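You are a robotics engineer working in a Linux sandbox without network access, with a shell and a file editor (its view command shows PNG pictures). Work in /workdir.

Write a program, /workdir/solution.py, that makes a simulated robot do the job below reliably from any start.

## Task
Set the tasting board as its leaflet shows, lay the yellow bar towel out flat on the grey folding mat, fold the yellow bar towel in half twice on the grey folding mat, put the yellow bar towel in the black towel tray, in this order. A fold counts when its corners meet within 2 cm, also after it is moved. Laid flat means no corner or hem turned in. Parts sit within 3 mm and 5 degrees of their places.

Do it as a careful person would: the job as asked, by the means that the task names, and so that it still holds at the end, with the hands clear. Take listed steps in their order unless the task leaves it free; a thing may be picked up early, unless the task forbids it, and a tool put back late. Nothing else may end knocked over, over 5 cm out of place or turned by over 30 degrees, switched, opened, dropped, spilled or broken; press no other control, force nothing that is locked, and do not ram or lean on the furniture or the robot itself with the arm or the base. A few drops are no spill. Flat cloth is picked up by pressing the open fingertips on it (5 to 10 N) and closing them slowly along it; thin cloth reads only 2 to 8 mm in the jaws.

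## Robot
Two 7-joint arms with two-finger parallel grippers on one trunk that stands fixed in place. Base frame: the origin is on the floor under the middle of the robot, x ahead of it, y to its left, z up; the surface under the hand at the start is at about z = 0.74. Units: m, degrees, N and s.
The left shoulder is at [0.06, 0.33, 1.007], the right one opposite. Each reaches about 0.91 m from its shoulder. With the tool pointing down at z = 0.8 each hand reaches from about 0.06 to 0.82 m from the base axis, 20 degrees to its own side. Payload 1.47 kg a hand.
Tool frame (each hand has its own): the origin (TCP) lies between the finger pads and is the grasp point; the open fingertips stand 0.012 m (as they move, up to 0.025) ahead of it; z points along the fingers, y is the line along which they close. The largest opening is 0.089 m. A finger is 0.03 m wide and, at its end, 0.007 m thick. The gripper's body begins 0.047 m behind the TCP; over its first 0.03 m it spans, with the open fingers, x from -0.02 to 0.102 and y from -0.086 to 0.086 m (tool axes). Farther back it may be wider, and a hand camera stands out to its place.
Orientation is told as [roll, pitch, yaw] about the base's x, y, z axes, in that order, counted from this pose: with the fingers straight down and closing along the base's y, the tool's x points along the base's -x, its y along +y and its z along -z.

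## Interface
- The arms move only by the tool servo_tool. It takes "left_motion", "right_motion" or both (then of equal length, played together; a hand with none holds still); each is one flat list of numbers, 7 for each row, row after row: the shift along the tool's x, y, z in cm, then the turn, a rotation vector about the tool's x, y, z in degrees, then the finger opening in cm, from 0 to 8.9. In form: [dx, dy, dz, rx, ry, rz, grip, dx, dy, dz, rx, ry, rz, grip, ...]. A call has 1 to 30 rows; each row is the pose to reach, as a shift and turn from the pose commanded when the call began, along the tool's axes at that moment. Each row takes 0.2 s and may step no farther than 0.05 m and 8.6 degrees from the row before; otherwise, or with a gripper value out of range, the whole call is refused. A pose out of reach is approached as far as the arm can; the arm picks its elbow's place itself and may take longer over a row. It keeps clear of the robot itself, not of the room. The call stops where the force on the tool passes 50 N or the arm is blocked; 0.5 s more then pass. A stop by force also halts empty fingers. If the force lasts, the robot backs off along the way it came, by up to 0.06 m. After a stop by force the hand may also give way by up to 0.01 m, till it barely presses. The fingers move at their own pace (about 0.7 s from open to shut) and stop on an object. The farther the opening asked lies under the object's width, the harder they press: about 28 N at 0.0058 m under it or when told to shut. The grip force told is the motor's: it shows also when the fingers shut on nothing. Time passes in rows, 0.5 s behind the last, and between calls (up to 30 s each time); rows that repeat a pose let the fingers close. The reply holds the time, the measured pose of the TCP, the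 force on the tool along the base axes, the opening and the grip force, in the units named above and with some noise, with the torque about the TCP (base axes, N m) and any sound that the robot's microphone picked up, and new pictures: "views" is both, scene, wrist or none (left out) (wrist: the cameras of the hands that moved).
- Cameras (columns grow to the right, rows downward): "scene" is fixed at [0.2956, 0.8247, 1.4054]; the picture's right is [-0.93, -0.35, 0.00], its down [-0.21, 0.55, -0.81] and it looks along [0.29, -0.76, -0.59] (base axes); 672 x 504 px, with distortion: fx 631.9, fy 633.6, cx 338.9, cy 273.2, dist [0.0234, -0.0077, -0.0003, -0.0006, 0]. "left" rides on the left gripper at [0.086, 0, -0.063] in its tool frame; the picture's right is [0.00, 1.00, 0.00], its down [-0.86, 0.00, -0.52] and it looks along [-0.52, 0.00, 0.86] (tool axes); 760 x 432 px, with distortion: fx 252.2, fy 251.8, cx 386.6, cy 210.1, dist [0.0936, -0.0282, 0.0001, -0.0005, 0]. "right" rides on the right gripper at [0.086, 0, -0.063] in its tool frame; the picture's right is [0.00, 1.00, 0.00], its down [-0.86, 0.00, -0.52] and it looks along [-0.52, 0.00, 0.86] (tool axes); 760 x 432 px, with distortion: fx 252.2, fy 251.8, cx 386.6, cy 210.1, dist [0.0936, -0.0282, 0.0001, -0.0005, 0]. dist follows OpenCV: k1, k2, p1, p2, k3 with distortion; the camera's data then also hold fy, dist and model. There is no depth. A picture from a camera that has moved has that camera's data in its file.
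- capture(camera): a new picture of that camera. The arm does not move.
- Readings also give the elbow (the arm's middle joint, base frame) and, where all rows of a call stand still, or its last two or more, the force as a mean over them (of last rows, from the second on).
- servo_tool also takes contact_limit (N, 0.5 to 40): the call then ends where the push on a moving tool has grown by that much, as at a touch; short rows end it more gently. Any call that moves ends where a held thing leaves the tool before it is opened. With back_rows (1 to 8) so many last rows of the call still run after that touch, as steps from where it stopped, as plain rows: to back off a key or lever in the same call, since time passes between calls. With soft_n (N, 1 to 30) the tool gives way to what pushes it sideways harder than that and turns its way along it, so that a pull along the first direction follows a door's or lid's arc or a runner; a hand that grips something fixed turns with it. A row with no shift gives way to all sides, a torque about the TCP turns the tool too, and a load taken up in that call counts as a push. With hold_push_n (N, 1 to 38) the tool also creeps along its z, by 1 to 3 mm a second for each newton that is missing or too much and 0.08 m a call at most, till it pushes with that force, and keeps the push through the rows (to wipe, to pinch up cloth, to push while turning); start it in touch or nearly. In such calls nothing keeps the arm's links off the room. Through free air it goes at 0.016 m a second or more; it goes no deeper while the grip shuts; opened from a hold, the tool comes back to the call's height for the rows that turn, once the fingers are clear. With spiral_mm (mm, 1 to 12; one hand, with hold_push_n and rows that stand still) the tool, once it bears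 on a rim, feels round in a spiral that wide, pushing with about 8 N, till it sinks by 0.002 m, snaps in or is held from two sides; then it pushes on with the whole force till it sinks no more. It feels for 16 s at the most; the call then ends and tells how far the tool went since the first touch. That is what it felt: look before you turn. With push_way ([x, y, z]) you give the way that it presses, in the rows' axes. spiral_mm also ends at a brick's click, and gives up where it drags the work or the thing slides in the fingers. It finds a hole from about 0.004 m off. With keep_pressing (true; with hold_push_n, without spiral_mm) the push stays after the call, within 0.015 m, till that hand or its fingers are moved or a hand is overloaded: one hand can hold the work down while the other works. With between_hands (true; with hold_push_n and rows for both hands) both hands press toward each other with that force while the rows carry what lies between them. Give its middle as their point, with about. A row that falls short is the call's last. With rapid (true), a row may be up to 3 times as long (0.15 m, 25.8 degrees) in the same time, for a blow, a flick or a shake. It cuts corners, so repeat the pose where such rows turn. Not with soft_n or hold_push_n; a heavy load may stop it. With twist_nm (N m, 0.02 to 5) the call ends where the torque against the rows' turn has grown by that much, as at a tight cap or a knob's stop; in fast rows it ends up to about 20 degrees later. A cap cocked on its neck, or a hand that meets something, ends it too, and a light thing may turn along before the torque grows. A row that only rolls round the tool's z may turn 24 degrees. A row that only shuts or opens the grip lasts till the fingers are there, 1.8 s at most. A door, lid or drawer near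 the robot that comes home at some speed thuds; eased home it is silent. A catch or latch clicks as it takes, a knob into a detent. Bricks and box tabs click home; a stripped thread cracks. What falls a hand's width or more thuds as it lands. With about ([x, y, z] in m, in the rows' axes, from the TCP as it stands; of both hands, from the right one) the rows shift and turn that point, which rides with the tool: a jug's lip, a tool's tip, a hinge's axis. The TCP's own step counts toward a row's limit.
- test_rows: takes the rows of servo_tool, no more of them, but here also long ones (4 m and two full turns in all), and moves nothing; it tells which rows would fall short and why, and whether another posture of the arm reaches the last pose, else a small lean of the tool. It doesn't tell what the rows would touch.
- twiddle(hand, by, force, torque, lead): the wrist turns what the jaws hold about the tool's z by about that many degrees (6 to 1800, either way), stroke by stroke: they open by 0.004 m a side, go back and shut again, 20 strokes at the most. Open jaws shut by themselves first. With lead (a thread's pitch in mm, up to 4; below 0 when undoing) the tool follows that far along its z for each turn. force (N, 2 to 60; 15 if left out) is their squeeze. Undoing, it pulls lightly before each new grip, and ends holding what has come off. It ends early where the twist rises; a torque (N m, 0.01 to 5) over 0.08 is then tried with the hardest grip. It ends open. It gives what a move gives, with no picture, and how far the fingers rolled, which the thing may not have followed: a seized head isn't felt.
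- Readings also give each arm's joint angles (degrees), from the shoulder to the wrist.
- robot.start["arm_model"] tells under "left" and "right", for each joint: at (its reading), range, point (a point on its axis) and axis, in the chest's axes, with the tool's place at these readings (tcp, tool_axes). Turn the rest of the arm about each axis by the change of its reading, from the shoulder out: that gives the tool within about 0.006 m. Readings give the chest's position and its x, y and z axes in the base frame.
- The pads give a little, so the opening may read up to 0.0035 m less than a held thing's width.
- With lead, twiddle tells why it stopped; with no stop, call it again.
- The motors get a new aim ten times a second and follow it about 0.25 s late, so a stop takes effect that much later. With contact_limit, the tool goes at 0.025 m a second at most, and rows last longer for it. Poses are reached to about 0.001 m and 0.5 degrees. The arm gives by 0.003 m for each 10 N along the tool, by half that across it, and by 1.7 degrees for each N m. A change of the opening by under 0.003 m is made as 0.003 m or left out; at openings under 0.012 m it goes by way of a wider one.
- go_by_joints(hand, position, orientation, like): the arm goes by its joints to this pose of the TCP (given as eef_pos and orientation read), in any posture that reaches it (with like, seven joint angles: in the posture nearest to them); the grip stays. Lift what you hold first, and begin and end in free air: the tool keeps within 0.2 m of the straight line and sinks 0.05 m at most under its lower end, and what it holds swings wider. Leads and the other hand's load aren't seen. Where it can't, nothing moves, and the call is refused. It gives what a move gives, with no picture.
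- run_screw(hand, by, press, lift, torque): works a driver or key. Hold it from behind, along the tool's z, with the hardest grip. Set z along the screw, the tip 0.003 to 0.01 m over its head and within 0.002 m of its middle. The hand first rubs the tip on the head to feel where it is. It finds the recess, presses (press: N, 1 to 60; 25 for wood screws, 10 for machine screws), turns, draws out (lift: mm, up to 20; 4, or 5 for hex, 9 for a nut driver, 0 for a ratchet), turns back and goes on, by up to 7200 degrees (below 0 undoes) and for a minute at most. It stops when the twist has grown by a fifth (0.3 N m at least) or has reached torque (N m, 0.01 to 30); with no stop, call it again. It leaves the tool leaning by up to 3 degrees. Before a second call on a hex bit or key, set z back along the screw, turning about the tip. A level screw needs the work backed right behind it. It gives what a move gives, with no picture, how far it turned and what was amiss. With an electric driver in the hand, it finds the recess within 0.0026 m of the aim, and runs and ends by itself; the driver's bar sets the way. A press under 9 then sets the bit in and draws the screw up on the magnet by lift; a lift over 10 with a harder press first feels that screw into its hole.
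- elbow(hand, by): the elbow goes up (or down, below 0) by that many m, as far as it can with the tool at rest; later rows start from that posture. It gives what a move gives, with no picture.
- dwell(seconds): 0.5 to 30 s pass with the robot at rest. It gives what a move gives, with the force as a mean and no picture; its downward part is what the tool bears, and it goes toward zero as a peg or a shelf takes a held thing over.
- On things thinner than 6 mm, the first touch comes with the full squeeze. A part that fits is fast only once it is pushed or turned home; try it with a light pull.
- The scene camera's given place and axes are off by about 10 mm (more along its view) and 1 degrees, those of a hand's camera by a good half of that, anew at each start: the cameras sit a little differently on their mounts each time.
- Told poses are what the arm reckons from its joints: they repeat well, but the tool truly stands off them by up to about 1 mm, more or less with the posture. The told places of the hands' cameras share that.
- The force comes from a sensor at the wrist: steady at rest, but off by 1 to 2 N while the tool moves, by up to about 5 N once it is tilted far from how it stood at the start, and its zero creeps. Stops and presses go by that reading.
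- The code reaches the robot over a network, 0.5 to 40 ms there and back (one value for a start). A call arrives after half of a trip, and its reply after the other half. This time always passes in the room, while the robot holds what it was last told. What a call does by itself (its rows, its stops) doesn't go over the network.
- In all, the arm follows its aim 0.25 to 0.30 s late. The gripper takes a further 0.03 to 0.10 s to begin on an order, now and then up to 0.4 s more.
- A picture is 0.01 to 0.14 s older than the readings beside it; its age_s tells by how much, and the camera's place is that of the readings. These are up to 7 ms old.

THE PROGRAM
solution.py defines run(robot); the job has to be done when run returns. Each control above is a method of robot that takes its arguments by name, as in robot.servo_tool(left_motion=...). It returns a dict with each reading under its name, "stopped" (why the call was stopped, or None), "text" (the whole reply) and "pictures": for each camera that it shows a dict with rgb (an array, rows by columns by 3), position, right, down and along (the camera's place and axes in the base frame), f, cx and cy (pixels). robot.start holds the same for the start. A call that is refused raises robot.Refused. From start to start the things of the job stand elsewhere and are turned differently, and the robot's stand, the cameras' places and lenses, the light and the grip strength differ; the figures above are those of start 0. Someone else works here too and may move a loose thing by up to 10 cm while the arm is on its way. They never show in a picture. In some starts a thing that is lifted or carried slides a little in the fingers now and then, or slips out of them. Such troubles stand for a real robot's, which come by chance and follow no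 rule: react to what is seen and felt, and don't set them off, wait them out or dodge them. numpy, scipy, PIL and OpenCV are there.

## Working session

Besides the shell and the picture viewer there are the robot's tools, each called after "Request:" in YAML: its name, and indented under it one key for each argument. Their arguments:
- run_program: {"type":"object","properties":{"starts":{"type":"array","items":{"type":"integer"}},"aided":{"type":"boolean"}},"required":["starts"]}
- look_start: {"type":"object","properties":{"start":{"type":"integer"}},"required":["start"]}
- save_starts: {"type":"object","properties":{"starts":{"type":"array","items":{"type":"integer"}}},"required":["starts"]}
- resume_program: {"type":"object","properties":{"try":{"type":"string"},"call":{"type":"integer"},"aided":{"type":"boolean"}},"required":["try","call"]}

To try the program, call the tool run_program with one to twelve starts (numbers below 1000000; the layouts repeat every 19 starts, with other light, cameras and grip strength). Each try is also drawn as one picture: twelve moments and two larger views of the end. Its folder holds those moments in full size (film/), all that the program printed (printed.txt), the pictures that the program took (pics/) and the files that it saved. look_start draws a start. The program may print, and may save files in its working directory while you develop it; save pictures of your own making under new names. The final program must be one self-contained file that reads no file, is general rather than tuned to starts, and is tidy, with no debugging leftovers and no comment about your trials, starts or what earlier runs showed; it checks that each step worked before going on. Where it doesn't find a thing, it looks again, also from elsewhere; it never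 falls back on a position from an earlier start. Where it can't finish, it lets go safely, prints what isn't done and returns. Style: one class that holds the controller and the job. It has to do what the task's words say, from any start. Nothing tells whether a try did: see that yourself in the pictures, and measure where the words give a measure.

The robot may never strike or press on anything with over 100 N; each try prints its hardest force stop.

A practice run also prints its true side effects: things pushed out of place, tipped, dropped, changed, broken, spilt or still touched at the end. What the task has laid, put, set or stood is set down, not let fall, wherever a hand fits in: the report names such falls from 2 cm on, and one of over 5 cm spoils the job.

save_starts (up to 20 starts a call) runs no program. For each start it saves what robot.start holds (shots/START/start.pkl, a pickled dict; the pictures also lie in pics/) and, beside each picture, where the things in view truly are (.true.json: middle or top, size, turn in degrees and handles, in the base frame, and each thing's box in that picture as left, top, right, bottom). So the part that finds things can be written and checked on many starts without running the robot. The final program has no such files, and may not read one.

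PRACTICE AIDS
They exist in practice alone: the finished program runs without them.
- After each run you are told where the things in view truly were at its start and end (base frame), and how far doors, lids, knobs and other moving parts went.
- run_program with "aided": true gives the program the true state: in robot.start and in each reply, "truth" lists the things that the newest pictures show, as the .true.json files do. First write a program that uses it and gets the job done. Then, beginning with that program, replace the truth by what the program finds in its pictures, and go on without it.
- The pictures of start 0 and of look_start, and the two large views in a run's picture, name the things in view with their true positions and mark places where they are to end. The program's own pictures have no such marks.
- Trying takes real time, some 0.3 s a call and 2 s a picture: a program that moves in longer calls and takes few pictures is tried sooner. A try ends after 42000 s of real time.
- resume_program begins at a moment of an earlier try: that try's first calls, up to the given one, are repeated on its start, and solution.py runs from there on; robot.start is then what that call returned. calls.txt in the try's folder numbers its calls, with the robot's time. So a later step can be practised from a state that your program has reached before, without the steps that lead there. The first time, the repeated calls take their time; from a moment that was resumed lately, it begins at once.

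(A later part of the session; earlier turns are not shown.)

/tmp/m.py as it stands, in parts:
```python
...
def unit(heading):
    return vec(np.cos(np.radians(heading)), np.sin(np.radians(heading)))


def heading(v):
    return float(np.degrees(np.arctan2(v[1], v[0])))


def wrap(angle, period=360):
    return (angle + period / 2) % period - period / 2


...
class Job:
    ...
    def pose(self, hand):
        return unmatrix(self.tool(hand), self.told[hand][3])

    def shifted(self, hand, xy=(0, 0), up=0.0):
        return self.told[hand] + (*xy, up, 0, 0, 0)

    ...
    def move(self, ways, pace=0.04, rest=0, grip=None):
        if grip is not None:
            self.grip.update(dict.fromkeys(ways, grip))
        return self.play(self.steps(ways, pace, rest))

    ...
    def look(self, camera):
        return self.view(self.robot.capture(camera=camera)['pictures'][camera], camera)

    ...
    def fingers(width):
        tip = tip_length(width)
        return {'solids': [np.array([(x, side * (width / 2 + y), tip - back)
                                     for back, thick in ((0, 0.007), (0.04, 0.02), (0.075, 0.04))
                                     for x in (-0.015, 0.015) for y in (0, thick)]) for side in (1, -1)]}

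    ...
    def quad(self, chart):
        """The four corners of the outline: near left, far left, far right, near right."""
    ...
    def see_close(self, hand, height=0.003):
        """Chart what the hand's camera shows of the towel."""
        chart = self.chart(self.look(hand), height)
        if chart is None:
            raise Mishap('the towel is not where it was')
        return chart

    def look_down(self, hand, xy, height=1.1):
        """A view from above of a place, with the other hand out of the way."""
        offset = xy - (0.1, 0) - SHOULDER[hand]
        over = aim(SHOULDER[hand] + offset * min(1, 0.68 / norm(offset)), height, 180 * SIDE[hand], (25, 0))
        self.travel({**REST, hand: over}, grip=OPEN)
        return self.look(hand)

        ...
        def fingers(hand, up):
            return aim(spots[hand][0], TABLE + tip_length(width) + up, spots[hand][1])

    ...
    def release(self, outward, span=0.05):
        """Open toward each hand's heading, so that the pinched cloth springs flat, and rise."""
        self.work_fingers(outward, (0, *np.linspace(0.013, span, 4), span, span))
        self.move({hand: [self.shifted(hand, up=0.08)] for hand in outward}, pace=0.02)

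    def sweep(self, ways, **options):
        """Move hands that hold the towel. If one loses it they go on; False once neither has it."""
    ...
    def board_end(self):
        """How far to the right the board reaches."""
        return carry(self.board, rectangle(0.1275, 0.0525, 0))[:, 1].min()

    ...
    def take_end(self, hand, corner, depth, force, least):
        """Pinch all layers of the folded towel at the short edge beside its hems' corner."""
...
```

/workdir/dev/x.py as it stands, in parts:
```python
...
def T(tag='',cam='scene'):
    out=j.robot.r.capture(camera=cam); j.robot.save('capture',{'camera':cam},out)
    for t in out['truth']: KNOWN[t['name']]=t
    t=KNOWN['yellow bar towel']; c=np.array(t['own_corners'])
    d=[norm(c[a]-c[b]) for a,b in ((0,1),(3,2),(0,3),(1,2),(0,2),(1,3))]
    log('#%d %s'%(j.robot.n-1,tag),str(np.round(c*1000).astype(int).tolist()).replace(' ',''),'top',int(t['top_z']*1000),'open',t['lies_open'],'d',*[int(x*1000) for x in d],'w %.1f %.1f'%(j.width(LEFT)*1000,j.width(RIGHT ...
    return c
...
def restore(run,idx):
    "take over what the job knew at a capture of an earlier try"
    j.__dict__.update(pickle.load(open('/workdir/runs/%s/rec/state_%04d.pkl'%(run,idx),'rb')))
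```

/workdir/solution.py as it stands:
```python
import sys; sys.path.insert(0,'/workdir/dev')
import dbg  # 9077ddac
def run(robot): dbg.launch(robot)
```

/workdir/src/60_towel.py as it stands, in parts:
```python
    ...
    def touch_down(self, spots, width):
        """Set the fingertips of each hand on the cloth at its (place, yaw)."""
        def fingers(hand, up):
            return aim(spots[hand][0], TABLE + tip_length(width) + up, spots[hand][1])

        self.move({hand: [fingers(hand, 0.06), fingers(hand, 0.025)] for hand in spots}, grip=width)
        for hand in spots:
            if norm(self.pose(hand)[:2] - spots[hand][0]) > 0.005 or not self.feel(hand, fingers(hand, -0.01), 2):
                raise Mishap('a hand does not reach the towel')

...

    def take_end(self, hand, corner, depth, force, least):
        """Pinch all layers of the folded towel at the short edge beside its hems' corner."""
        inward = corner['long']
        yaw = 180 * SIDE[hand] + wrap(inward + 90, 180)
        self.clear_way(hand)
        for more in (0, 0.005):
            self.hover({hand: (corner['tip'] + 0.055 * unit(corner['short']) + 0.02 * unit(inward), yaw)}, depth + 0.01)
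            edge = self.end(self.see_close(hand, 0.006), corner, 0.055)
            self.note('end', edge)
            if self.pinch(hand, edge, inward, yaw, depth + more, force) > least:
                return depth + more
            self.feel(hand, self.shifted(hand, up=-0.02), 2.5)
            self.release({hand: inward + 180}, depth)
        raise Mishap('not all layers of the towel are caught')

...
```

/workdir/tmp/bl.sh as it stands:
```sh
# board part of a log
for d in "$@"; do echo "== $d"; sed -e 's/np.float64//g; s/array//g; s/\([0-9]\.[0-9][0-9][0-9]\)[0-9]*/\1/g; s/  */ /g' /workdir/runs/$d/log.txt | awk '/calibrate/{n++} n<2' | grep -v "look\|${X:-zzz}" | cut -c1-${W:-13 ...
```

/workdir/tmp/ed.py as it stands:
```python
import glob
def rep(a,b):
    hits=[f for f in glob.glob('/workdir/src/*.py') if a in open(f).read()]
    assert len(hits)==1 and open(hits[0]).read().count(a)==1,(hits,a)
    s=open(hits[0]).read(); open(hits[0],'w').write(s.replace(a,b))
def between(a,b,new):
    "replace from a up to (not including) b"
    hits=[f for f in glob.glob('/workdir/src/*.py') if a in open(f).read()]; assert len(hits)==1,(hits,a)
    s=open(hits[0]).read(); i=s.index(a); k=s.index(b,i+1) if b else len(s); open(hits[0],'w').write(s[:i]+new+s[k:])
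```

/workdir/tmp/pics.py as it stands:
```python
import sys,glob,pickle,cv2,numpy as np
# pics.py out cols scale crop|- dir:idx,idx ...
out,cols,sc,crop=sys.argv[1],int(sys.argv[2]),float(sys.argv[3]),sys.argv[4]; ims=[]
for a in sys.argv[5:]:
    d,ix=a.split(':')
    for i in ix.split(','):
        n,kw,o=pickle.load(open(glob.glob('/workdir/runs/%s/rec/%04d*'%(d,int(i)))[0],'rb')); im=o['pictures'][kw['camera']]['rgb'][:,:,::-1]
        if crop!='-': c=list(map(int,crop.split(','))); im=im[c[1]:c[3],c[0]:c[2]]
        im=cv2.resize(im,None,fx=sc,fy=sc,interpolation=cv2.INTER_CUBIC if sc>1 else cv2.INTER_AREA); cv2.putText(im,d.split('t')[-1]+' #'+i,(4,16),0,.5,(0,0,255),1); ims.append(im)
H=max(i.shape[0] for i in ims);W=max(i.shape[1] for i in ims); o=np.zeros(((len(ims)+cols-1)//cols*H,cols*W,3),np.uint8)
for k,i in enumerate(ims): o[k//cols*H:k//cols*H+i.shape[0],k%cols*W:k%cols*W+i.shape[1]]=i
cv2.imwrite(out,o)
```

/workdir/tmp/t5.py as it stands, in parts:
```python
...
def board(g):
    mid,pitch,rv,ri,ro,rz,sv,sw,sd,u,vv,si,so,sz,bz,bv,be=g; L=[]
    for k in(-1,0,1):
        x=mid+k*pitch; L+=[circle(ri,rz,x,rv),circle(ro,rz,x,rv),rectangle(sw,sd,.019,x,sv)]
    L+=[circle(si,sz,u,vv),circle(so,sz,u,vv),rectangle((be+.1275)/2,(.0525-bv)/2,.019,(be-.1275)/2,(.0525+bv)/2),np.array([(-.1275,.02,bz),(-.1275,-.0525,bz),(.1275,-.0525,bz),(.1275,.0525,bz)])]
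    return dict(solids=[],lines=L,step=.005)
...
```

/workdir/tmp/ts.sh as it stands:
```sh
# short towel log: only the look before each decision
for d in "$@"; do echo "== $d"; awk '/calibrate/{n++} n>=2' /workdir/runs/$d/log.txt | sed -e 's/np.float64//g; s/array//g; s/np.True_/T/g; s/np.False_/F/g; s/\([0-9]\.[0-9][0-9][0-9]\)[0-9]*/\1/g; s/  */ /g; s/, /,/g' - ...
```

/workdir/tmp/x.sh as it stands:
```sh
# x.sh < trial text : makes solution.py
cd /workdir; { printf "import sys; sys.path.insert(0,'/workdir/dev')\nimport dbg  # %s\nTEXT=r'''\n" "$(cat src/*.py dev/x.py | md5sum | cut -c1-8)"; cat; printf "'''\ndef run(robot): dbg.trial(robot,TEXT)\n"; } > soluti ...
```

Request:
run_program:
  starts: [304,308,309,310,313,314]
  aided: true

```text
start 304: the program ran to its end; ended at 634 s after 349 calls; force stops 0; side effects: none; picture: runs/044_start304/film.png
truly, at the start (base frame, m): tasting board middle [0.52, 0.165, 0.752], turned -94.0 degrees; orange tasting cup middle [0.397, 0.114, 0.766], turned 87.0 degrees; orange name sign middle [0.336, 0.132, 0.78], turned -95.0 degrees; green tasting cup middle [0.402, 0.278, 0.766], turned 32.0 degrees; green name sign middle [0.297, 0.345, 0.78], turned 101.0 degrees; purple tasting cup middle [0.405, 0.195, 0.766], turned 90.0 degrees; purple name sign middle [0.54, 0.342, 0.78], turned 102.0 degrees; cocoa shaker middle [0.329, 0.018, 0.769], turned 163.0 degrees; yellow bar towel middle [0.714, -0.174, 0.745], its own corners [[0.669, 0.013, 0.741], [0.736, -0.127, 0.743], [0.731, -0.258, 0.744], [0.666, -0.054, 0.742]], 44% lying open; grey folding mat top [0.47, -0.25, 0.74], turned 90.0 degrees; black towel tray inside top [0.72, 0.205, 0.744], turned 90.0 degrees; black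 towel tray middle [0.72, 0.205, 0.752], turned -90.0 degrees
truly, at the end (base frame, m): tasting board middle [0.52, 0.165, 0.752], turned -94.0 degrees; orange tasting cup middle [0.508, 0.254, 0.778], turned 43.0 degrees; orange name sign middle [0.563, 0.25, 0.789], turned -95.0 degrees; green tasting cup middle [0.503, 0.188, 0.778], turned -12.0 degrees; green name sign middle [0.558, 0.184, 0.789], turned 86.0 degrees; purple tasting cup middle [0.498, 0.123, 0.778], turned 15.0 degrees; purple name sign middle [0.553, 0.118, 0.789], turned 86.0 degrees; cocoa shaker middle [0.539, 0.057, 0.781], turned 118.0 degrees; yellow bar towel middle [0.481, -0.263, 0.741], its own corners [[0.347, -0.052, 0.753], [0.603, -0.072, 0.741], [0.61, -0.462, 0.741], [0.342, -0.458, 0.746]], 100% lying open; grey folding mat top [0.47, -0.25, 0.74], turned 90.0 degrees; black towel tray inside top [0.72, 0.205, 0.744], turned 90.0 degrees; short post middle [0.575, 0.675, 0.779], turned 90.0 degrees
Not done: the towel does not lie flat

start 308: the program ran to its end; ended at 537 s after 300 calls; force stops 0; side effects: none; picture: runs/044_start308/film.png
truly, at the start (base frame, m): tasting board middle [0.545, 0.254, 0.752], turned -91.0 degrees; orange tasting cup middle [0.428, 0.137, 0.766], turned 104.0 degrees; orange name sign middle [0.338, 0.277, 0.78], turned -70.0 degrees; green tasting cup middle [0.415, 0.376, 0.766], turned -69.0 degrees; green name sign middle [0.43, 0.064, 0.78], turned -18.0 degrees; purple tasting cup middle [0.448, 0.215, 0.766], turned 86.0 degrees; purple name sign middle [0.389, 0.292, 0.78], turned 67.0 degrees; cocoa shaker middle [0.351, 0.099, 0.769], turned -8.0 degrees; yellow bar towel middle [0.739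, -0.107, 0.744], its own corners [[0.697, 0.081, 0.741], [0.76, -0.061, 0.743], [0.753, -0.193, 0.744], [0.694, 0.014, 0.742]], 44% lying open; grey folding mat top [0.47, -0.2, 0.74], turned 90.0 degrees; black towel tray inside top [0.72, 0.255, 0.744], turned 90.0 degrees; black towel tray middle [0.72, 0.255, 0.752], turned -90.0 degrees
truly, at the end (base frame, m): tasting board middle [0.545, 0.254, 0.752], turned -91.0 degrees; orange tasting cup middle [0.527, 0.342, 0.778], turned -106.0 degrees; orange name sign middle [0.582, 0.342, 0.789], turned 89.0 degrees; green tasting cup middle [0.527, 0.277, 0.778], turned -169.0 degrees; green name sign middle [0.581, 0.276, 0.789], turned -91.0 degrees; purple tasting cup middle [0.526, 0.21, 0.778], turned 15.0 degrees; purple name sign middle [0.581, 0.21, 0.789], turned -91.0 degrees; cocoa shaker middle [0.572, 0.148, 0.781], turned -58.0 degrees; yellow bar towel middle [0.422, -0.116, 0.748], its own corners [[0.475, -0.026, 0.767], [0.471, -0.013, 0.742], [0.474, -0.025, 0.746], [0.474, -0.054, 0.741]], 25% lying open; grey folding mat top [0.47, -0.2, 0.74], turned 90.0 degrees; black towel tray inside top [0.72, 0.255, 0.744], turned 90.0 degrees; orange t-shirt middle [0.46, -0.605, 0.749], its own corners (two of the hem, then the upper outer ends) [[0.488, -0.59, 0.748], [0.566, -0.511, 0.755], [0.54, -0.83, 0.741], [0.561, -0.538, 0.748]], the middle of its top edge [0.584, -0.575, 0.742], 46% lying open; black towel tray middle [0.72, 0.255, 0.752], turned -90.0 degrees
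Not done: the towel is not where it was

start 309: the program ran to its end; ended at 634 s after 352 calls; force stops 0; side effects: none; picture: runs/044_start309/film.png
truly, at the start (base frame, m): tasting board middle [0.421, 0.146, 0.752], turned -84.0 degrees; orange tasting cup middle [0.258, 0.206, 0.766], turned 91.0 degrees; orange name sign middle [0.282, 0.427, 0.78], turned -8.0 degrees; green tasting cup middle [0.234, 0.364, 0.766], turned -144.0 degrees; green name sign middle [0.314, 0.289, 0.78], turned 112.0 degrees; purple tasting cup middle [0.261, 0.136, 0.766], turned 3.0 degrees; purple name sign middle [0.318, 0.133, 0.78], turned -104.0 degrees; cocoa shaker middle [0.342, 0.428, 0.769], turned -96.0 degrees; yellow bar towel middle [0.634, -0.071, 0.744], its own corners [[0.592, 0.116, 0.741], [0.657, -0.024, 0.743], [0.652, -0.153, 0.743], [0.588, 0.05, 0.742]], 44% lying open; grey folding mat top [0.37, -0.15, 0.74], turned 90.0 degrees; black towel tray inside top [0.62, 0.305, 0.744], turned 90.0 degrees; black towel tray middle [0.62, 0.305, 0.752], turned -90.0 degrees
truly, at the end (base frame, m): tasting board middle [0.411, 0.179, 0.752], turned -83.0 degrees; orange tasting cup middle [0.381, 0.264, 0.778], turned 70.0 degrees; orange name sign middle [0.436, 0.271, 0.789], turned -83.0 degrees; green tasting cup middle [0.39, 0.198, 0.778], turned 124.0 degrees; green name sign middle [0.444, 0.206, 0.789], turned 97.0 degrees; purple tasting cup middle [0.398, 0.133, 0.778], turned -38.0 degrees; purple name sign middle [0.453, 0.14, 0.789], turned -83.0 degrees; cocoa shaker middle [0.451, 0.078, 0.781], turned 162.0 degrees; yellow bar towel middle [0.387, -0.183, 0.742], its own corners [[0.512, 0.017, 0.741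], [0.244, 0.015, 0.749], [0.266, -0.383, 0.752], [0.53, -0.373, 0.741]], 98% lying open; grey folding mat top [0.37, -0.15, 0.74], turned 90.0 degrees; black towel tray inside top [0.62, 0.305, 0.744], turned 90.0 degrees
Not done: the towel does not lie flat

start 310: the program ran to its end; ended at 564 s after 318 calls; force stops 0; side effects: none; picture: runs/044_start310/film.png
truly, at the start (base frame, m): tasting board middle [0.515, 0.138, 0.752], turned -86.0 degrees; orange tasting cup middle [0.405, 0.16, 0.766], turned 90.0 degrees; orange name sign middle [0.317, 0.201, 0.78], turned 88.0 degrees; green tasting cup middle [0.399, 0.271, 0.766], turned 36.0 degrees; green name sign middle [0.315, 0.119, 0.78], turned -28.0 degrees; purple tasting cup middle [0.337, 0.366, 0.766], turned 32.0 degrees; purple name sign middle [0.382, 0.072, 0.78], turned 135.0 degrees; cocoa shaker middle [0.328, 0.055, 0.769], turned 174.0 degrees; yellow bar towel middle [0.711, -0.095, 0.744], its own corners [[0.67, 0.093, 0.741], [0.736, -0.049, 0.743], [0.727, -0.177, 0.743], [0.666, 0.026, 0.742]], 44% lying open; grey folding mat top [0.47, -0.2, 0.74], turned 90.0 degrees; black towel tray inside top [0.72, 0.255, 0.744], turned 90.0 degrees; black towel tray middle [0.72, 0.255, 0.752], turned -90.0 degrees
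truly, at the end (base frame, m): tasting board middle [0.515, 0.138, 0.752], turned -86.0 degrees; orange tasting cup middle [0.491, 0.226, 0.778], turned 34.0 degrees; orange name sign middle [0.545, 0.229, 0.789], turned 94.0 degrees; green tasting cup middle [0.495, 0.159, 0.778], turned -40.0 degrees; green name sign middle [0.551, 0.163, 0.789], turned -86.0 degrees; purple tasting cup middle [0.5, 0.094, 0.778], turned -63.0 degrees; purple name sign middle [0.555, 0.097, 0.789], turned 94.0 degrees; cocoa shaker middle [0.55, 0.035, 0.781], turned 138.0 degrees; yellow bar towel middle [0.703, 0.252, 0.752], its own corners [[0.763, 0.349, 0.75], [0.76, 0.352, 0.745], [0.76, 0.335, 0.745], [0.767, 0.332, 0.746]], 25% lying open; grey folding mat top [0.47, -0.2, 0.74], turned 90.0 degrees; black towel tray inside top [0.72, 0.255, 0.744], turned 90.0 degrees; orange t-shirt middle [0.46, -0.605, 0.749], its own corners (two of the hem, then the upper outer ends) [[0.488, -0.589, 0.748], [0.566, -0.511, 0.755], [0.54, -0.829, 0.741], [0.561, -0.538, 0.748]], the middle of its top edge [0.584, -0.574, 0.742], 46% lying open

start 313: the program ran to its end; ended at 508 s after 289 calls; force stops 0; side effects: none; picture: runs/044_start313/film.png
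truly, at the start (base frame, m): tasting board middle [0.518, 0.248, 0.752], turned -92.0 degrees; orange tasting cup middle [0.353, 0.201, 0.766], turned -138.0 degrees; orange name sign middle [0.346, 0.299, 0.78], turned -169.0 degrees; green tasting cup middle [0.313, 0.466, 0.766], turned -25.0 degrees; green name sign middle [0.413, 0.378, 0.78], turned 6.0 degrees; purple tasting cup middle [0.333, 0.362, 0.766], turned 90.0 degrees; purple name sign middle [0.432, 0.468, 0.78], turned -89.0 degrees; cocoa shaker middle [0.423, 0.198, 0.769], turned 157.0 degrees; yellow bar towel middle [0.701, -0.027, 0.744], its own corners [[0.671, 0.163, 0.741], [0.722, 0.019, 0.743], [0.711, -0.111, 0.744], [0.661, 0.096, 0.742]], 44% lying open; grey folding mat top [0.47, -0.1, 0.74], turned 90.0 degrees; black towel tray inside top [0.72, 0.355, 0.744], turned 90.0 degrees; black towel tray middle [0.72, 0.355, 0.752], turned -90.0 degrees; short post middle [0.575, 0.825, 0.779], turned 90.0 degrees; valve rod middle [0.65, 0.8, 0.781], turned -90.0 degrees
truly, at the end (base frame, m): tasting board middle [0.518, 0.248, 0.752], turned -92.0 degrees; orange tasting cup middle [0.502, 0.338, 0.778], turned -30.0 degrees; orange name sign middle [0.557, 0.335, 0.789], turned -92.0 degrees; green tasting cup middle [0.5, 0.271, 0.778], turned -147.0 degrees; green name sign middle [0.555, 0.269, 0.789], turned -92.0 degrees; purple tasting cup middle [0.498, 0.205, 0.778], turned -12.0 degrees; purple name sign middle [0.553, 0.204, 0.789], turned -92.0 degrees; cocoa shaker middle [0.542, 0.143, 0.781], turned 84.0 degrees; yellow bar towel middle [0.701, 0.358, 0.752], its own corners [[0.774, 0.432, 0.782], [0.764, 0.455, 0.752], [0.766, 0.446, 0.745], [0.764,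 0.443, 0.745]], 25% lying open; grey folding mat top [0.47, -0.1, 0.74], turned 90.0 degrees; black towel tray inside top [0.72, 0.355, 0.744], turned 90.0 degrees; orange t-shirt middle [0.46, -0.505, 0.749], its own corners (two of the hem, then the upper outer ends) [[0.488, -0.49, 0.748], [0.566, -0.411, 0.755], [0.54, -0.73, 0.741], [0.561, -0.438, 0.748]], the middle of its top edge [0.584, -0.475, 0.742], 46% lying open

start 314: the program ran to its end; ended at 574 s after 319 calls; force stops 0; side effects: none; picture: runs/044_start314/film.png
truly, at the start (base frame, m): tasting board middle [0.486, 0.294, 0.752], turned -89.0 degrees; orange tasting cup middle [0.341, 0.262, 0.766], turned 4.0 degrees; orange name sign middle [0.287, 0.499, 0.78], turned -151.0 degrees; green tasting cup middle [0.387, 0.455, 0.766], turned 87.0 degrees; green name sign middle [0.279, 0.342, 0.78], turned -30.0 degrees; purple tasting cup middle [0.381, 0.349, 0.766], turned 175.0 degrees; purple name sign middle [0.312, 0.405, 0.78], turned -96.0 degrees; cocoa shaker middle [0.355, 0.18, 0.769], turned -150.0 degrees; yellow bar towel middle [0.679, -0.006, 0.745], its own corners [[0.632, 0.18, 0.741], [0.7, 0.043, 0.743], [0.699, -0.085, 0.743], [0.629, 0.113, 0.742]], 43% lying open; grey folding mat top [0.42, -0.1, 0.74], turned 90.0 degrees; black towel tray inside top [0.67, 0.355, 0.744], turned 90.0 degrees; black towel tray middle [0.67, 0.355, 0.752], turned -90.0 degrees
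truly, at the end (base frame, m): tasting board middle [0.486, 0.294, 0.752], turned -89.0 degrees; orange tasting cup middle [0.466, 0.381, 0.778], turned 105.0 degrees; orange name sign middle [0.521, 0.383, 0.789], turned -89.0 degrees; green tasting cup middle [0.468, 0.316, 0.778], turned -22.0 degrees; green name sign middle [0.522, 0.317, 0.789], turned -89.0 degrees; purple tasting cup middle [0.468, 0.25, 0.778], turned 86.0 degrees; purple name sign middle [0.523, 0.251, 0.789], turned 91.0 degrees; cocoa shaker middle [0.516, 0.189, 0.781], turned 151.0 degrees; yellow bar towel middle [0.664, 0.369, 0.751], its own corners [[0.728, 0.461, 0.771], [0.721, 0.467, 0.758], [0.72, 0.463, 0.745], [0.716, 0.453, 0.745]], 25% lying open; grey folding mat top [0.42, -0.1, 0.74], turned 90.0 degrees; black towel tray inside top [0.67, 0.355, 0.744], turned 90.0 degrees; orange t-shirt middle [0.41, -0.505, 0.749], its own corners (two of the hem, then the upper outer ends) [[0.438, -0.489, 0.748], [0.516, -0.411, 0.755], [0.49, -0.729, 0.741], [0.511, -0.438, 0.748]], the middle of its top edge [0.534, -0.474, 0.742], 46% lying open
```

```bash
cd /workdir; X="corners\|pair" W=150 sh tmp/ts.sh 044_start304 044_start308 044_start309 044_start310 044_start313 044_start314 | awk '/^==/{n=0} /flat\?/{n++} n>=3 || /^==/'
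```

```text
== 044_start304
 t380 flat? blunt [4 -0 2 7] misfit [138 -142 124 -139 10]
 t395 gather [2.4]
 t408 gather [2.8]
 t422 taut 0.38 0.95
#260 look right [[342,-49,754],[599,-65,741],[607,-456,741],[347,-447,751]] top 754 open 0.99 d 257 260 398 391 485 457
 t438 flat? blunt [4 6 4 6] misfit [2 -15 -9 -6 17]
#284 look right [[339,-44,744],[599,-65,741],[607,-456,741],[339,-456,746]] top 748 open 0.99 d 260 268 412 391 491 469
 t496 flat? blunt [2 7 2 2] misfit [5 -16 -1 2 9]
#293 look right [[339,-44,743],[599,-65,741],[607,-456,741],[339,-456,746]] top 748 open 0.99 d 260 268 412 391 491 469
 t516 flat? blunt [2 9 2 2] misfit [6 -17 -1 2 10]
 t528 gather [2.4]
 t542 gather [2.0]
 t554 taut 0.386 2.35
#321 look right [[347,-52,753],[602,-71,741],[610,-462,741],[347,-455,742]] top 753 open 1.0 d 255 263 403 391 487 460
 t571 flat? blunt [2 8 2 12] misfit [3 -15 -7 -3 14]
#335 look right [[347,-52,753],[603,-72,741],[610,-462,741],[342,-459,746]] top 753 open 1.0 d 257 268 407 390 487 466
 t602 flat? blunt [1 8 2 4] misfit [3 -17 -2 2 10]
#349 look right [[347,-52,753],[603,-72,741],[610,-462,741],[342,-458,746]] top 753 open 1.0 d 257 268 406 390 487 465
 t634 flat? blunt [2 8 2 2] misfit [3 -16 -2 1 10]
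PRINT Not done: the towel does not lie flat
== 044_start308
 t350 flat? blunt [3 -1 2 4] misfit [138 -140 123 -147 12]
 t361 gather [1.9]
 t375 gather [2.6]
 t385 taut 0.368 1.0
#239 look right [[338,-406,742],[597,-398,752],[612,-2,742],[349,-3,750]] top 752 open 1.0 d 259 263 403 396 488 466
 t401 flat? blunt [2 0 4 2] misfit [-5 -10 -7 -4 18]
#248 look right [[344,-415,741],[613,-414,749],[613,-5,742],[352,-11,751]] top 751 open 1.0 d 269 261 404 409 490 480
 t418 flat? blunt [6 1 -0 2] misfit [-7 1 2 -5 11]
#257 look right [[344,-415,741],[613,-414,749],[613,-5,742],[346,-7,745]] top 750 open 1.0 d 269 267 408 409 490 486
 t441 flat? blunt [1 1 -0 2] misfit [-3 2 2 -2 9]
 t446 middles left: [0.48 ,0.006],right: [0.478,-0.408]
 t467 gather [2.6,2.6]
#271 look right [[470,-419,744],[480,-411,750],[474,-6,753],[475,-6,741]] top 758 open 0.53 d 14 12 413 405 413 405
 t484 FOLD1 [-3 0 -0 13 4]
 t489 end [0.43 -0.415]
 t496 gather [7.7]
 t502 landing [0.428 -0.011] [5.795 -13.539]
#286 look right [[468,-14,757],[476,4,753],[475,-9,745],[476,-10,741]] top 780 open 0.26 d 20 4 18 15 14 18
 t512 FOLD2 [-0 -2 9 -12 3]
 t521 end [0.428 -0.003]
 t529 gather [5.1]
PRINT Not done: the towel is not where it was
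== 044_start309
 t398 flat? blunt [123 1 3 9] misfit [-0 -116 -17 -296 -7]
#245 !! ["right hand out of reach,approached as far as the arm can: row 3 row 3: the arm would meet the robots body; short by 0.021 m and 0.0 degrees"
#244 look right [[258,12,751],[410,-135,741],[214,-227,741],[438,-102,741]] top 775 open 0.4 d 211 256 213 216 243 43
 t406 mishap a hand does not reach the towel
#251 look right [[258,12,751],[410,-135,741],[214,-227,741],[438,-102,741]] top 775 open 0.4 d 211 256 213 216 243 43
 t416 flat? blunt [123 1 3 10] misfit [-0 -115 -18 -296 -7]
 t432 gather [2.1]
 t445 gather [2.9]
 t459 taut 0.283 0.85
#279 look right [[268,17,750],[533,-14,741],[458,-329,741],[281,-306,741]] top 767 open 0.79 d 266 178 323 323 394 385
 t478 flat? blunt [0 3 7 0] misfit [2 -68 -2 -98 10]
 t490 gather [3.9]
 t504 gather [2.1]
 t515 taut 0.335 0.95
#299 !! ["right hand out of reach,approached as far as the arm can: row 16 row 16: the arm would meet the robots body; short by 0.021 m and 0.0 degree
#301 !! [right hand out of reach,approached as far as the arm can: row 2 row 2: joint 1,4 at its end 1 is at the shoulder; short by 0.008 m and 0.0 de
#306 look right [[278,-117,741],[267,44,741],[469,-296,741],[263,-328,752]] top 774 open 0.64 d 161 208 211 395 261 372
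 t534 flat? blunt [43 16 0 -2] misfit [-149 -21 -23 -112 29]
 t549 gather [3.6]
 t562 gather [2.3]
 t573 taut 0.355 2.15
#326 !! ["right hand out of reach,approached as far as the arm can: row 16 row 16: the arm would meet the robots body; short by 0.021 m and 0.0 degree
#327 !! ["right hand out of reach,approached as far as the arm can: row 1 row 1: the arm would meet the robots body; short by 0.004 m and 0.0 degrees"
#328 !! ["right hand out of reach,approached as far as the arm can: row 1 row 1: the arm would meet the robots body; short by 0.004 m and 0.0 degrees"
#329 !! ["right hand out of reach,approached as far as the arm can: row 2 row 2: the arm would meet the robots body; short by 0.007 m and 0.0 degrees"
#334 look right [[512,17,741],[263,-7,760],[266,-383,752],[530,-373,741]] top 760 open 0.97 d 250 264 390 376 469 453
 t590 flat? blunt [18 0 -0 2] misfit [-13 -17 -5 -16 20]
#343 look right [[512,17,741],[249,11,754],[266,-383,752],[530,-373,741]] top 754 open 0.98 d 263 264 390 394 469 476
 t612 flat? blunt [6 0 -0 1] misfit [1 -16 -4 -8 11]
#352 look right [[512,17,741],[244,15,749],[266,-383,752],[530,-373,741]] top 754 open 0.98 d 268 264 390 398 469 482
 t634 flat? blunt [-0 0 -1 2] misfit [2 -16 -4 -4 9]
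PRINT Not done: the towel does not lie flat
== 044_start310
 t377 flat? blunt [4 -1 3 6] misfit [137 -142 126 -141 10]
 t388 gather [2.0]
 t402 gather [2.0]
 t414 taut 0.374 1.1
#256 look right [[332,-433,741],[590,-438,751],[615,-39,742],[349,-31,741]] top 751 open 1.0 d 258 266 402 399 485 473
 t429 flat? blunt [6 2 6 2] misfit [-4 -11 -3 -5 15]
#271 look right [[332,-433,741],[596,-447,750],[615,-39,742],[344,-24,741]] top 750 open 1.0 d 264 271 409 408 485 492
 t463 flat? blunt [3 2 -0 2] misfit [1 -0 -2 -3 8]
 t468 middles left: [0.48 ,-0.022],right: [0.466,-0.436]
 t480 gather [2.4,2.4]
#285 look right [[471,-442,742],[480,-438,752],[475,-31,749],[474,-29,749]] top 758 open 0.53 d 14 2 413 407 411 409
 t498 FOLD1 [-2 0 0 12 2]
 t502 end [0.43 -0.439]
 t510 gather [7.1]
 t515 landing [0.426 -0.033] [3.751 -9.715]
#300 look right [[477,-29,749],[477,-19,741],[479,-36,743],[479,-33,742]] top 774 open 0.26 d 12 3 8 17 9 14
 t525 FOLD2 [-2 -5 3 -7 2]
 t533 end [0.428 -0.03]
 t541 gather [6.5]
 t550 tray seen False [0.72 0.256]
#317 look left [[763,349,750],[760,352,745],[760,335,745],[767,332,746]] top 779 open 0.25 d 6 7 17 16 15 21
 t561 TRAY [-12 -15 4 -10 10]
== 044_start313
 t336 flat? blunt [4 -1 2 4] misfit [134 -143 124 -155 15]
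 t347 gather [2.0]
 t361 gather [2.8]
 t371 taut 0.368 0.9
#233 look right [[335,-320,741],[590,-317,755],[610,80,743],[345,83,741]] top 755 open 1.0 d 255 265 403 397 485 469
 t386 flat? blunt [2 2 4 2] misfit [-5 -10 -9 -8 17]
#242 look right [[335,-320,741],[599,-326,751],[610,80,743],[345,83,741]] top 751 open 1.0 d 264 265 403 406 485 481
 t403 flat? blunt [2 2 -0 2] misfit [-5 -1 -1 -8 12]
 t408 middles left: [0.478,0.093],right: [0.468,-0.316]
 t424 gather [2.4,2.4]
#256 look right [[472,-331,744],[479,-326,752],[474,77,755],[474,81,748]] top 758 open 0.52 d 11 8 412 403 408 407
 t442 FOLD1 [-3 -1 0 9 3]
 t446 end [0.432 -0.327]
 t454 gather [3.6]
 t459 landing [0.43 0.079] [6.795 -7.998]
#271 look right [[480,45,769],[476,90,748],[475,77,743],[474,78,741]] top 774 open 0.26 d 49 2 43 13 41 14
 t469 FOLD2 [-3 -5 4 -6 2]
 t477 end [0.428 0.08]
 t485 gather [6.9]
 t494 tray seen False [0.719 0.356]
#288 look left [[774,432,782],[764,455,752],[766,446,745],[764,443,745]] top 782 open 0.25 d 39 3 39 11 40 13
 t505 TRAY [1 -15 7 -11 2]
== 044_start314
 t344 flat? blunt [4 -0 1 11] misfit [134 -142 118 -146 15]
 t356 gather [2.0]
 t370 gather [2.7]
 t379 taut 0.368 1.0
#235 look right [[282,-306,741],[538,-304,751],[558,94,742],[292,94,741]] top 751 open 0.99 d 256 266 400 398 485 467
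 t395 flat? blunt [11 2 4 4] misfit [-7 -9 -11 -12 20]
#254 look right [[282,-307,741],[546,-313,748],[558,94,742],[290,100,741]] top 750 open 1.0 d 264 268 407 407 486 485
 t437 flat? blunt [4 2 1 3] misfit [-3 -1 -2 -5 12]
#263 look right [[282,-307,741],[546,-313,748],[558,94,742],[290,100,741]] top 750 open 1.0 d 264 268 407 407 486 485
 t454 flat? blunt [3 2 -0 3] misfit [-3 -1 -2 -5 12]
 t459 middles left: [0.424,0.107],right: [0.416,-0.307]
 t474 gather [2.7,2.7]
#277 look right [[420,-314,744],[427,-308,750],[425,98,751],[427,98,747]] top 758 open 0.52 d 11 4 412 406 412 406
 t491 FOLD1 [-2 0 -2 5 4]
 t496 end [0.38 -0.311]
 t503 gather [8.0]
 t508 landing [0.378 0.097] [5.947 -5.831]
#292 look right [[423,88,753],[432,94,752],[431,89,743],[432,88,741]] top 769 open 0.26 d 10 2 15 10 12 12
 t518 FOLD2 [-1 -3 1 0 1]
 t527 end [0.383 0.093]
 t535 gather [5.6]
 t542 end [0.375 0.069]
 t551 gather [8.8]
 t559 tray seen False [0.67 0.355]
#318 look left [[728,461,771],[721,467,758],[720,463,745],[716,453,745]] top 776 open 0.25 d 15 10 29 13 27 19
 t571 TRAY [1 -4 7 -14 1]
```

```bash
cd /workdir; for s in 308 310 313 314; do echo $s $(grep -a "look" runs/044_start$s/log.txt | tail -12 | awk '{print $1 substr($3,1,1)}' | tr '\n' ' '); done; python tmp/pics.py /tmp/a.png 4 1.3 210,0,560,260 044_start308:286,291 044_start310:300,305 044_start313:271,276 044_start314:292,297 2>&1 | tail -1
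```

```text
308 #248r #255r #257r #259l #260r #271r #274r #280r #286r #288l #291l #300l
310 #269r #271r #273l #274r #285r #288r #294r #300r #302l #305l #312l #317l
313 #240r #242r #244l #245r #256r #259r #265r #271r #273l #276l #283l #288l
314 #263r #265l #266r #277r #280r #286r #292r #294l #297l #306l #313l #318l
```

```bash
cd /workdir; python tmp/pics.py /tmp/a.png 4 1.2 190,0,590,300 044_start308:291,300 044_start310:305,317 044_start313:276,288 044_start314:297,318
```

```text
(no output)
```

View /tmp/a.png

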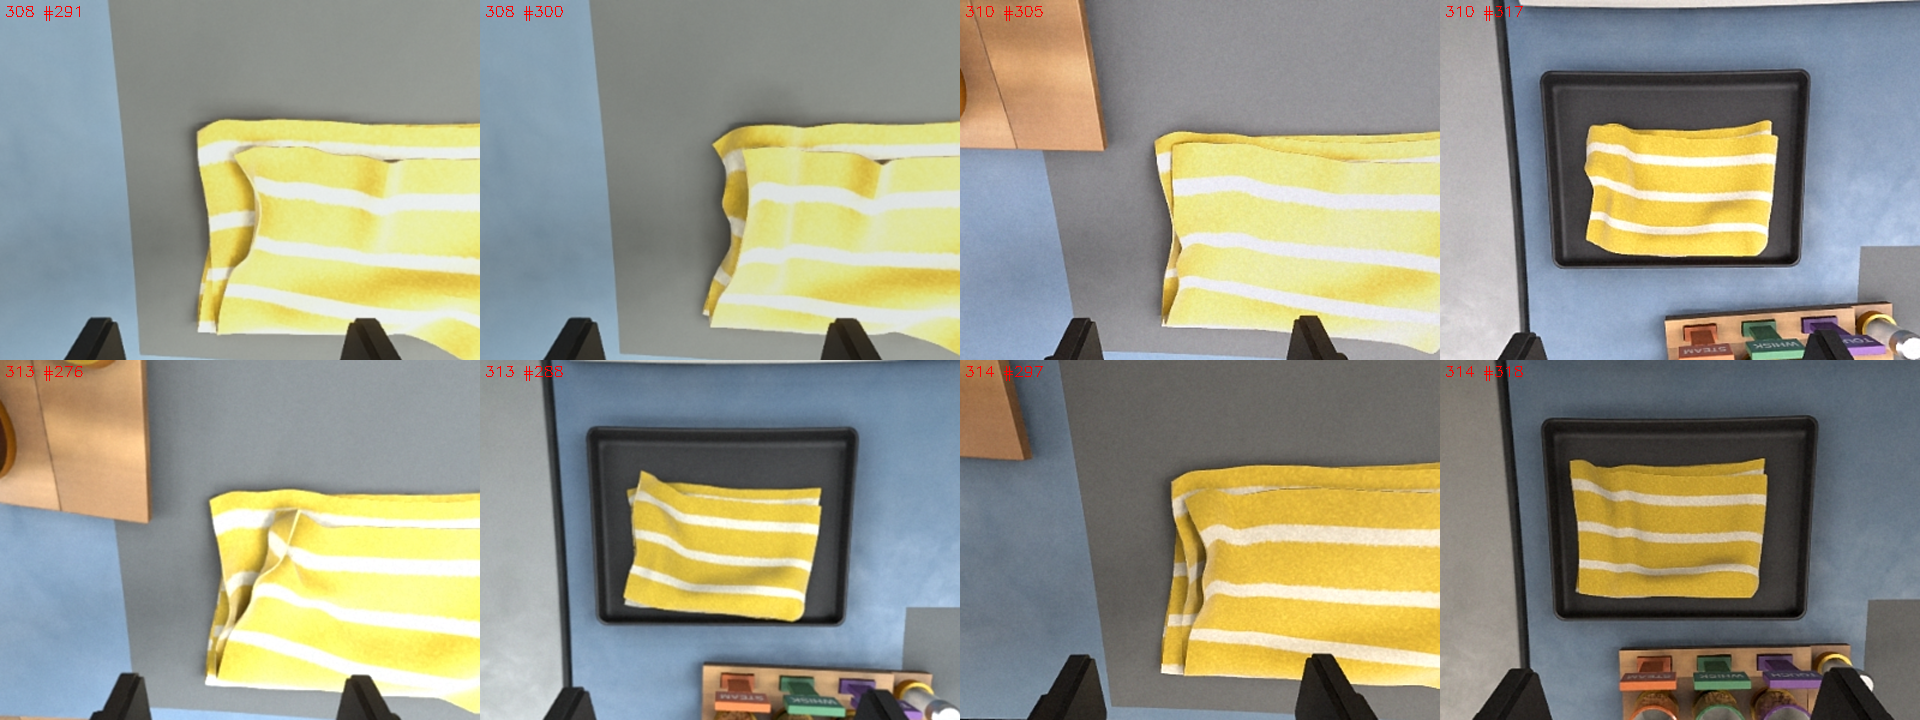

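```bash
cd /workdir/runs; for d in 02[6-9]_* 03*_* 040_*; do echo "== $d"; grep -a "^P \|gather\|fold2\|hang2\|laid2\|tray\|pinched3\|hang3" $d/log.txt | sed 's/np.float64//g' | cut -c1-150 | tail -12; done 2>/dev/null | head -150
```

```text
== 026_start83
  gather {'left': (1.5), 'right': (1.2)} {'left': 2.5, 'right': 2.5}
== 027_start83
  gather {'right': (1.8)} {'right': 3.6}
#15 fold2 [[383,-248,741],[410,-210,741],[405,-227,748],[407,-222,746]] top 774 open 0.27 d 46 5 35 19 31 13 w 29.6 35.2
== 028_start83
P 28 0
  gather {'right': (1.9)} {'right': 3.2}
#25 fold2 [[400,-240,747],[420,-200,741],[405,-224,746],[404,-220,745]] top 772 open 0.27 d 45 4 20 28 16 25 w 29.6 35.2
== 029_start83
P 29 (0.066, 0.088, 10)
  gather {'right': (1.9)} {'right': 4.0}
#21 fold2 [[421,-181,742],[418,-134,741],[405,-217,742],[405,-210,741]] top 781 open 0.25 d 47 7 33 84 39 77 w 88.7 35.2
== 030_start83
P 30 (0.11, 0.07, 8)
  gather {'right': (1.8)} {'right': 3.6}
#21 fold2 [[361,-233,744],[349,-203,741],[385,-226,742],[381,-220,741]] top 780 open 0.28 d 32 7 24 42 25 36 w 88.7 34.4
== 031_start83
P 31 (0.066, 0.05, 10)
  gather {'right': (1.6)} {'right': 7.2}
#21 fold2 [[389,-226,741],[382,-189,741],[409,-232,743],[408,-229,742]] top 772 open 0.27 d 37 3 19 50 20 47 w 88.7 34.4
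== 032_start83
P 32 (0.066, 0.07, 16)
  gather {'right': (1.7)} {'right': 3.6}
#21 fold2 [[389,-234,742],[415,-186,741],[399,-227,745],[401,-220,744]] top 776 open 0.25 d 54 7 18 44 12 36 w 88.7 35.2
== 033_start83
P 33 (0.06, 0.05, 8, 1)
  gather {'right': (1.4)} {'right': 4.4}
#16 fold2 [[416,-206,742],[403,-172,741],[441,-200,743],[442,-200,741]] top 772 open 0.29 d 36 2 26 47 25 48 w 29.6 35.2
== 034_start83
P 34 (0.06, 0.05, 8, -1)
  gather {'right': (1.9)} {'right': 4.0}
#16 fold2 [[431,-115,743],[432,-140,752],[445,-124,741],[439,-121,743]] top 772 open 0.28 d 26 7 10 23 16 22 w 29.6 35.2
== 035_start83
P 35 (0.06, 0.042, 8, 1)
  gather {'right': (1.7)} {'right': 2.1}
#16 fold2 [[341,-161,741],[439,-174,741],[438,-183,742],[387,-199,741]] top 783 open 0.3 d 98 53 59 9 99 57 w 29.6 35.2
== 036_start273
== 037_start273
P 37 (0,)
  gather {'left': (1.0), 'right': (1.1)} {'left': 2.5, 'right': 2.8}
  gather {'right': (1.8)} {'right': 9.9}
#21 hang2 [[306,-354,741],[389,-369,785],[399,-328,777],[306,-313,741]] top 984 open 0.12 d 95 100 40 42 103 109 w 30.4 9.9
#23 laid2 [[285,-249,747],[406,-193,752],[429,-180,741],[271,-198,741]] top 776 open 0.31 d 133 159 53 28 159 135 w 30.4 9.9
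#27 fold2 [[285,-249,747],[406,-194,752],[429,-180,741],[271,-198,741]] top 775 open 0.32 d 133 159 53 29 159 135 w 30.4 34.7
#33 pinched3 [[291,-253,747],[413,-194,752],[433,-180,741],[276,-202,741]] top 786 open 0.27 d 135 158 53 26 159 137 w 4.7 34.7
#35 hang3 [[303,-221,745],[385,-174,763],[435,-149,779],[288,-174,741]] top 930 open 0.12 d 96 153 49 58 154 99 w 4.7 34.7
#42 tray [[571,180,759],[695,251,759],[720,284,774],[580,177,745]] top 784 open 0.3 d 142 178 16 44 182 137 w 34.7 34.7
== 038_start273
P 38 (1,)
  gather {'left': (1.0), 'right': (1.0)} {'left': 2.8, 'right': 2.8}
  gather {'right': (2.0)} {'right': 9.3}
#35 hang2 [[327,-348,741],[392,-371,775],[420,-342,780],[316,-265,741]] top 981 open 0.1 d 76 135 83 40 101 134 w 21.7 9.3
#37 laid2 [[331,-249,741],[398,-197,747],[419,-189,741],[304,-184,751]] top 773 open 0.29 d 85 115 71 23 106 94 w 21.7 9.3
#41 fold2 [[331,-251,741],[399,-197,744],[419,-189,741],[304,-185,750]] top 778 open 0.31 d 86 115 71 21 107 95 w 21.7 35.3
#47 pinched3 [[327,-254,741],[397,-200,743],[417,-192,741],[305,-184,745]] top 786 open 0.26 d 88 112 73 21 109 93 w 4.7 35.3
#49 hang3 [[352,-224,741],[378,-149,748],[428,-127,763],[292,-151,755]] top 933 open 0.13 d 79 138 95 56 125 86 w 4.7 35.3
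#56 tray [[626,175,766],[664,238,745],[706,300,745],[560,191,745]] top 797 open 0.32 d 76 182 71 74 149 114 w 34.7 35.3
== 039_start273
P 39 (0.06, 0.056, 8, 0)
  gather {'right': (2.1)} {'right': 8.7}
  gather {'right': (1.8)} {'right': 3.1}
  gather {'right': (1.9)} {'right': 9.9}
  gather {'right': (2.0)} {'right': 10.5}
  gather {'right': (1.8)} {'right': 4.7}
  gather {'right': (1.6)} {'right': 8.7}
  gather {'right': (1.9)} {'right': 3.1}
  gather {'right': (1.6)} {'right': 5.6}
  gather {'right': (1.8)} {'right': 10.5}
  gather {'right': (1.7)} {'right': 6.5}
== 040_start273
#10 laid2 [[350,-25,750],[354,-19,786],[377,38,752],[379,42,746]] top 786 open 0.25 d 36 7 73 70 68 77 w 30.4 4.7
#23 fold2 [[368,79,756],[370,85,741],[378,66,743],[380,67,741]] top 772 open 0.26 d 16 3 22 20 20 20 w 30.4 59.5
#29 pinched3 [[373,3,788],[363,48,743],[376,40,749],[375,41,745]] top 791 open 0.22 d 64 4 57 16 53 14 w 7.7 59.5
#32 hang3 [[670,102,975],[663,147,930],[675,137,935],[674,138,932]] top 981 open 0.07 d 64 3 56 16 53 14 w 7.7 59.5
#39 tray [[672,396,756],[671,397,745],[681,383,746],[679,382,745]] top 775 open 0.25 d 11 2 19 17 18 17 w 59.5 59.5
```

```bash
cd /workdir/tmp; cat > e4.py <<'E'
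from ed import *
rep("def take_end(self, hand, corner, depth, force, least):","def take_end(self, hand, corner, depth, force, least, height=0.006, inset=0.055):")
rep("corner['tip'] + 0.055 * unit(corner['short']) + 0.02 * unit(inward), yaw)}, depth + 0.01)","corner['tip'] + inset * unit(corner['short']) + 0.02 * unit(inward), yaw)}, depth + 0.01)")
rep("edge = self.end(self.see_close(hand, 0.006), corner, 0.055)\n            self.note('end'","edge = self.end(self.see_close(hand, height), corner, inset)\n            self.note('end'")
rep("self.move({hand: [fingers(hand, 0.06), fingers(hand, 0.025)] for hand in spots}, grip=width)","self.move({hand: [fingers(hand, 0.06), fingers(hand, 0.025)] for hand in spots}, grip=width)")
E
python e4.py; cat >> ../dev/x.py <<'E'
def stow3(chart,depth=.05,force=6,inset=.062,sg=-1,lean=0):
    self=j
    def station(past, up,le=0):
        way = 90 + wrap(heading(self.tray[:2, 1]) - 90, 180)
        p=reaching(aim(self.tray[:2, 3] + sg*past * unit(way), 0.766 + up, way + 90)); p[5]-=sg*le; return p
    def reaching(pose):
        way = pose[:2] - SHOULDER[LEFT]
        lean = np.clip(260 * (norm(way) - REACH + 0.015 + 0.25 * max(pose[2] - 0.9, 0)), 0, 40)
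        return aim(pose, pose[2], pose[3], lean * unit(heading(way)))
    corner = self.quad(chart)[2]
    self.take_end(LEFT, corner, depth, force, 0.003, .016, inset)
    T('pinched',LEFT)
    drop=.175
    back = unit(corner['long'])
    around = aim((self.board[0, 3] + 0.12, self.board_end() - 0.03), 0.88 + drop, 180)
    self.sweep({LEFT: [self.shifted(LEFT, 0.02 * back, 0.06), self.shifted(LEFT, 0.1 * back, drop + 0.0),
                       self.shifted(LEFT, 0.1 * back, drop + 0.11), reaching(around), station(-0.18, drop + 0.11),station(-0.18, drop + 0.06)]}, pace=0.02, rest=3)
    T('hang')
    slope = (-0.18, drop + 0.05), (-0.13, drop + 0.02), (-0.05, drop - 0.035,lean/2), (0.05, 0.04,lean), (0.075, 0.018,lean)
    self.sweep({LEFT: [station(*knot) for knot in slope]}, pace=0.02, rest=1)
    T('laid',LEFT)
    self.release({LEFT: self.told[LEFT][3] - 90*sg}, 0.04)
    self.look_down(LEFT, self.tray[:2, 3], 1.0)
E
cd ..; sh tmp/x.sh <<'E'
k={'310':('044_start310',300),'314':('044_start314',292),'308':('044_start308',286),'313':('044_start313',271)}[os.getcwd()[-3:]]
restore(*k)
chart=j.chart(j.look(RIGHT),.01)
stow3(chart)
E
```

```text
(no output)
```

Request:
resume_program:
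  try: "044_start310"
  call: 300
  aided: true

```text
start 310: the program ran to its end; ended at 566 s after 18 calls; force stops 0; side effects: none; picture: runs/045_start310/film.png
truly, at the start (base frame, m): tasting board middle [0.515, 0.138, 0.752], turned -86.0 degrees; orange tasting cup middle [0.405, 0.16, 0.766], turned 90.0 degrees; orange name sign middle [0.317, 0.201, 0.78], turned 88.0 degrees; green tasting cup middle [0.399, 0.271, 0.766], turned 36.0 degrees; green name sign middle [0.315, 0.119, 0.78], turned -28.0 degrees; purple tasting cup middle [0.337, 0.366, 0.766], turned 32.0 degrees; purple name sign middle [0.382, 0.072, 0.78], turned 135.0 degrees; cocoa shaker middle [0.328, 0.055, 0.769], turned 174.0 degrees; yellow bar towel middle [0.711, -0.095, 0.744], its own corners [[0.67, 0.093, 0.741], [0.736, -0.049, 0.743], [0.727, -0.177, 0.743], [0.666, 0.026, 0.742]], 44% lying open; grey folding mat top [0.47, -0.2, 0.74], turned 90.0 degrees; black towel tray inside top [0.72, 0.255, 0.744], turned 90.0 degrees; black towel tray middle [0.72, 0.255, 0.752], turned -90.0 degrees
truly, at the end (base frame, m): tasting board middle [0.515, 0.138, 0.752], turned -86.0 degrees; orange tasting cup middle [0.491, 0.226, 0.778], turned 34.0 degrees; orange name sign middle [0.545, 0.229, 0.789], turned 94.0 degrees; green tasting cup middle [0.495, 0.159, 0.778], turned -40.0 degrees; green name sign middle [0.551, 0.163, 0.789], turned -86.0 degrees; purple tasting cup middle [0.5, 0.094, 0.778], turned -63.0 degrees; purple name sign middle [0.555, 0.097, 0.789], turned 94.0 degrees; cocoa shaker middle [0.55, 0.035, 0.781], turned 138.0 degrees; yellow bar towel middle [0.716, 0.239, 0.751], its own corners [[0.797,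 0.318, 0.747], [0.778, 0.337, 0.745], [0.786, 0.324, 0.748], [0.773, 0.334, 0.751]], 25% lying open; grey folding mat top [0.47, -0.2, 0.74], turned 90.0 degrees; black towel tray inside top [0.72, 0.255, 0.744], turned 90.0 degrees; black towel tray middle [0.72, 0.255, 0.752], turned -90.0 degrees; orange t-shirt middle [0.46, -0.605, 0.749], its own corners (two of the hem, then the upper outer ends) [[0.488, -0.589, 0.748], [0.566, -0.511, 0.755], [0.54, -0.829, 0.741], [0.561, -0.538, 0.748]], the middle of its top edge [0.584, -0.574, 0.742], 46% lying open; leaflet middle [0.984, 0.2, 0.873], turned -90.0 degrees
```

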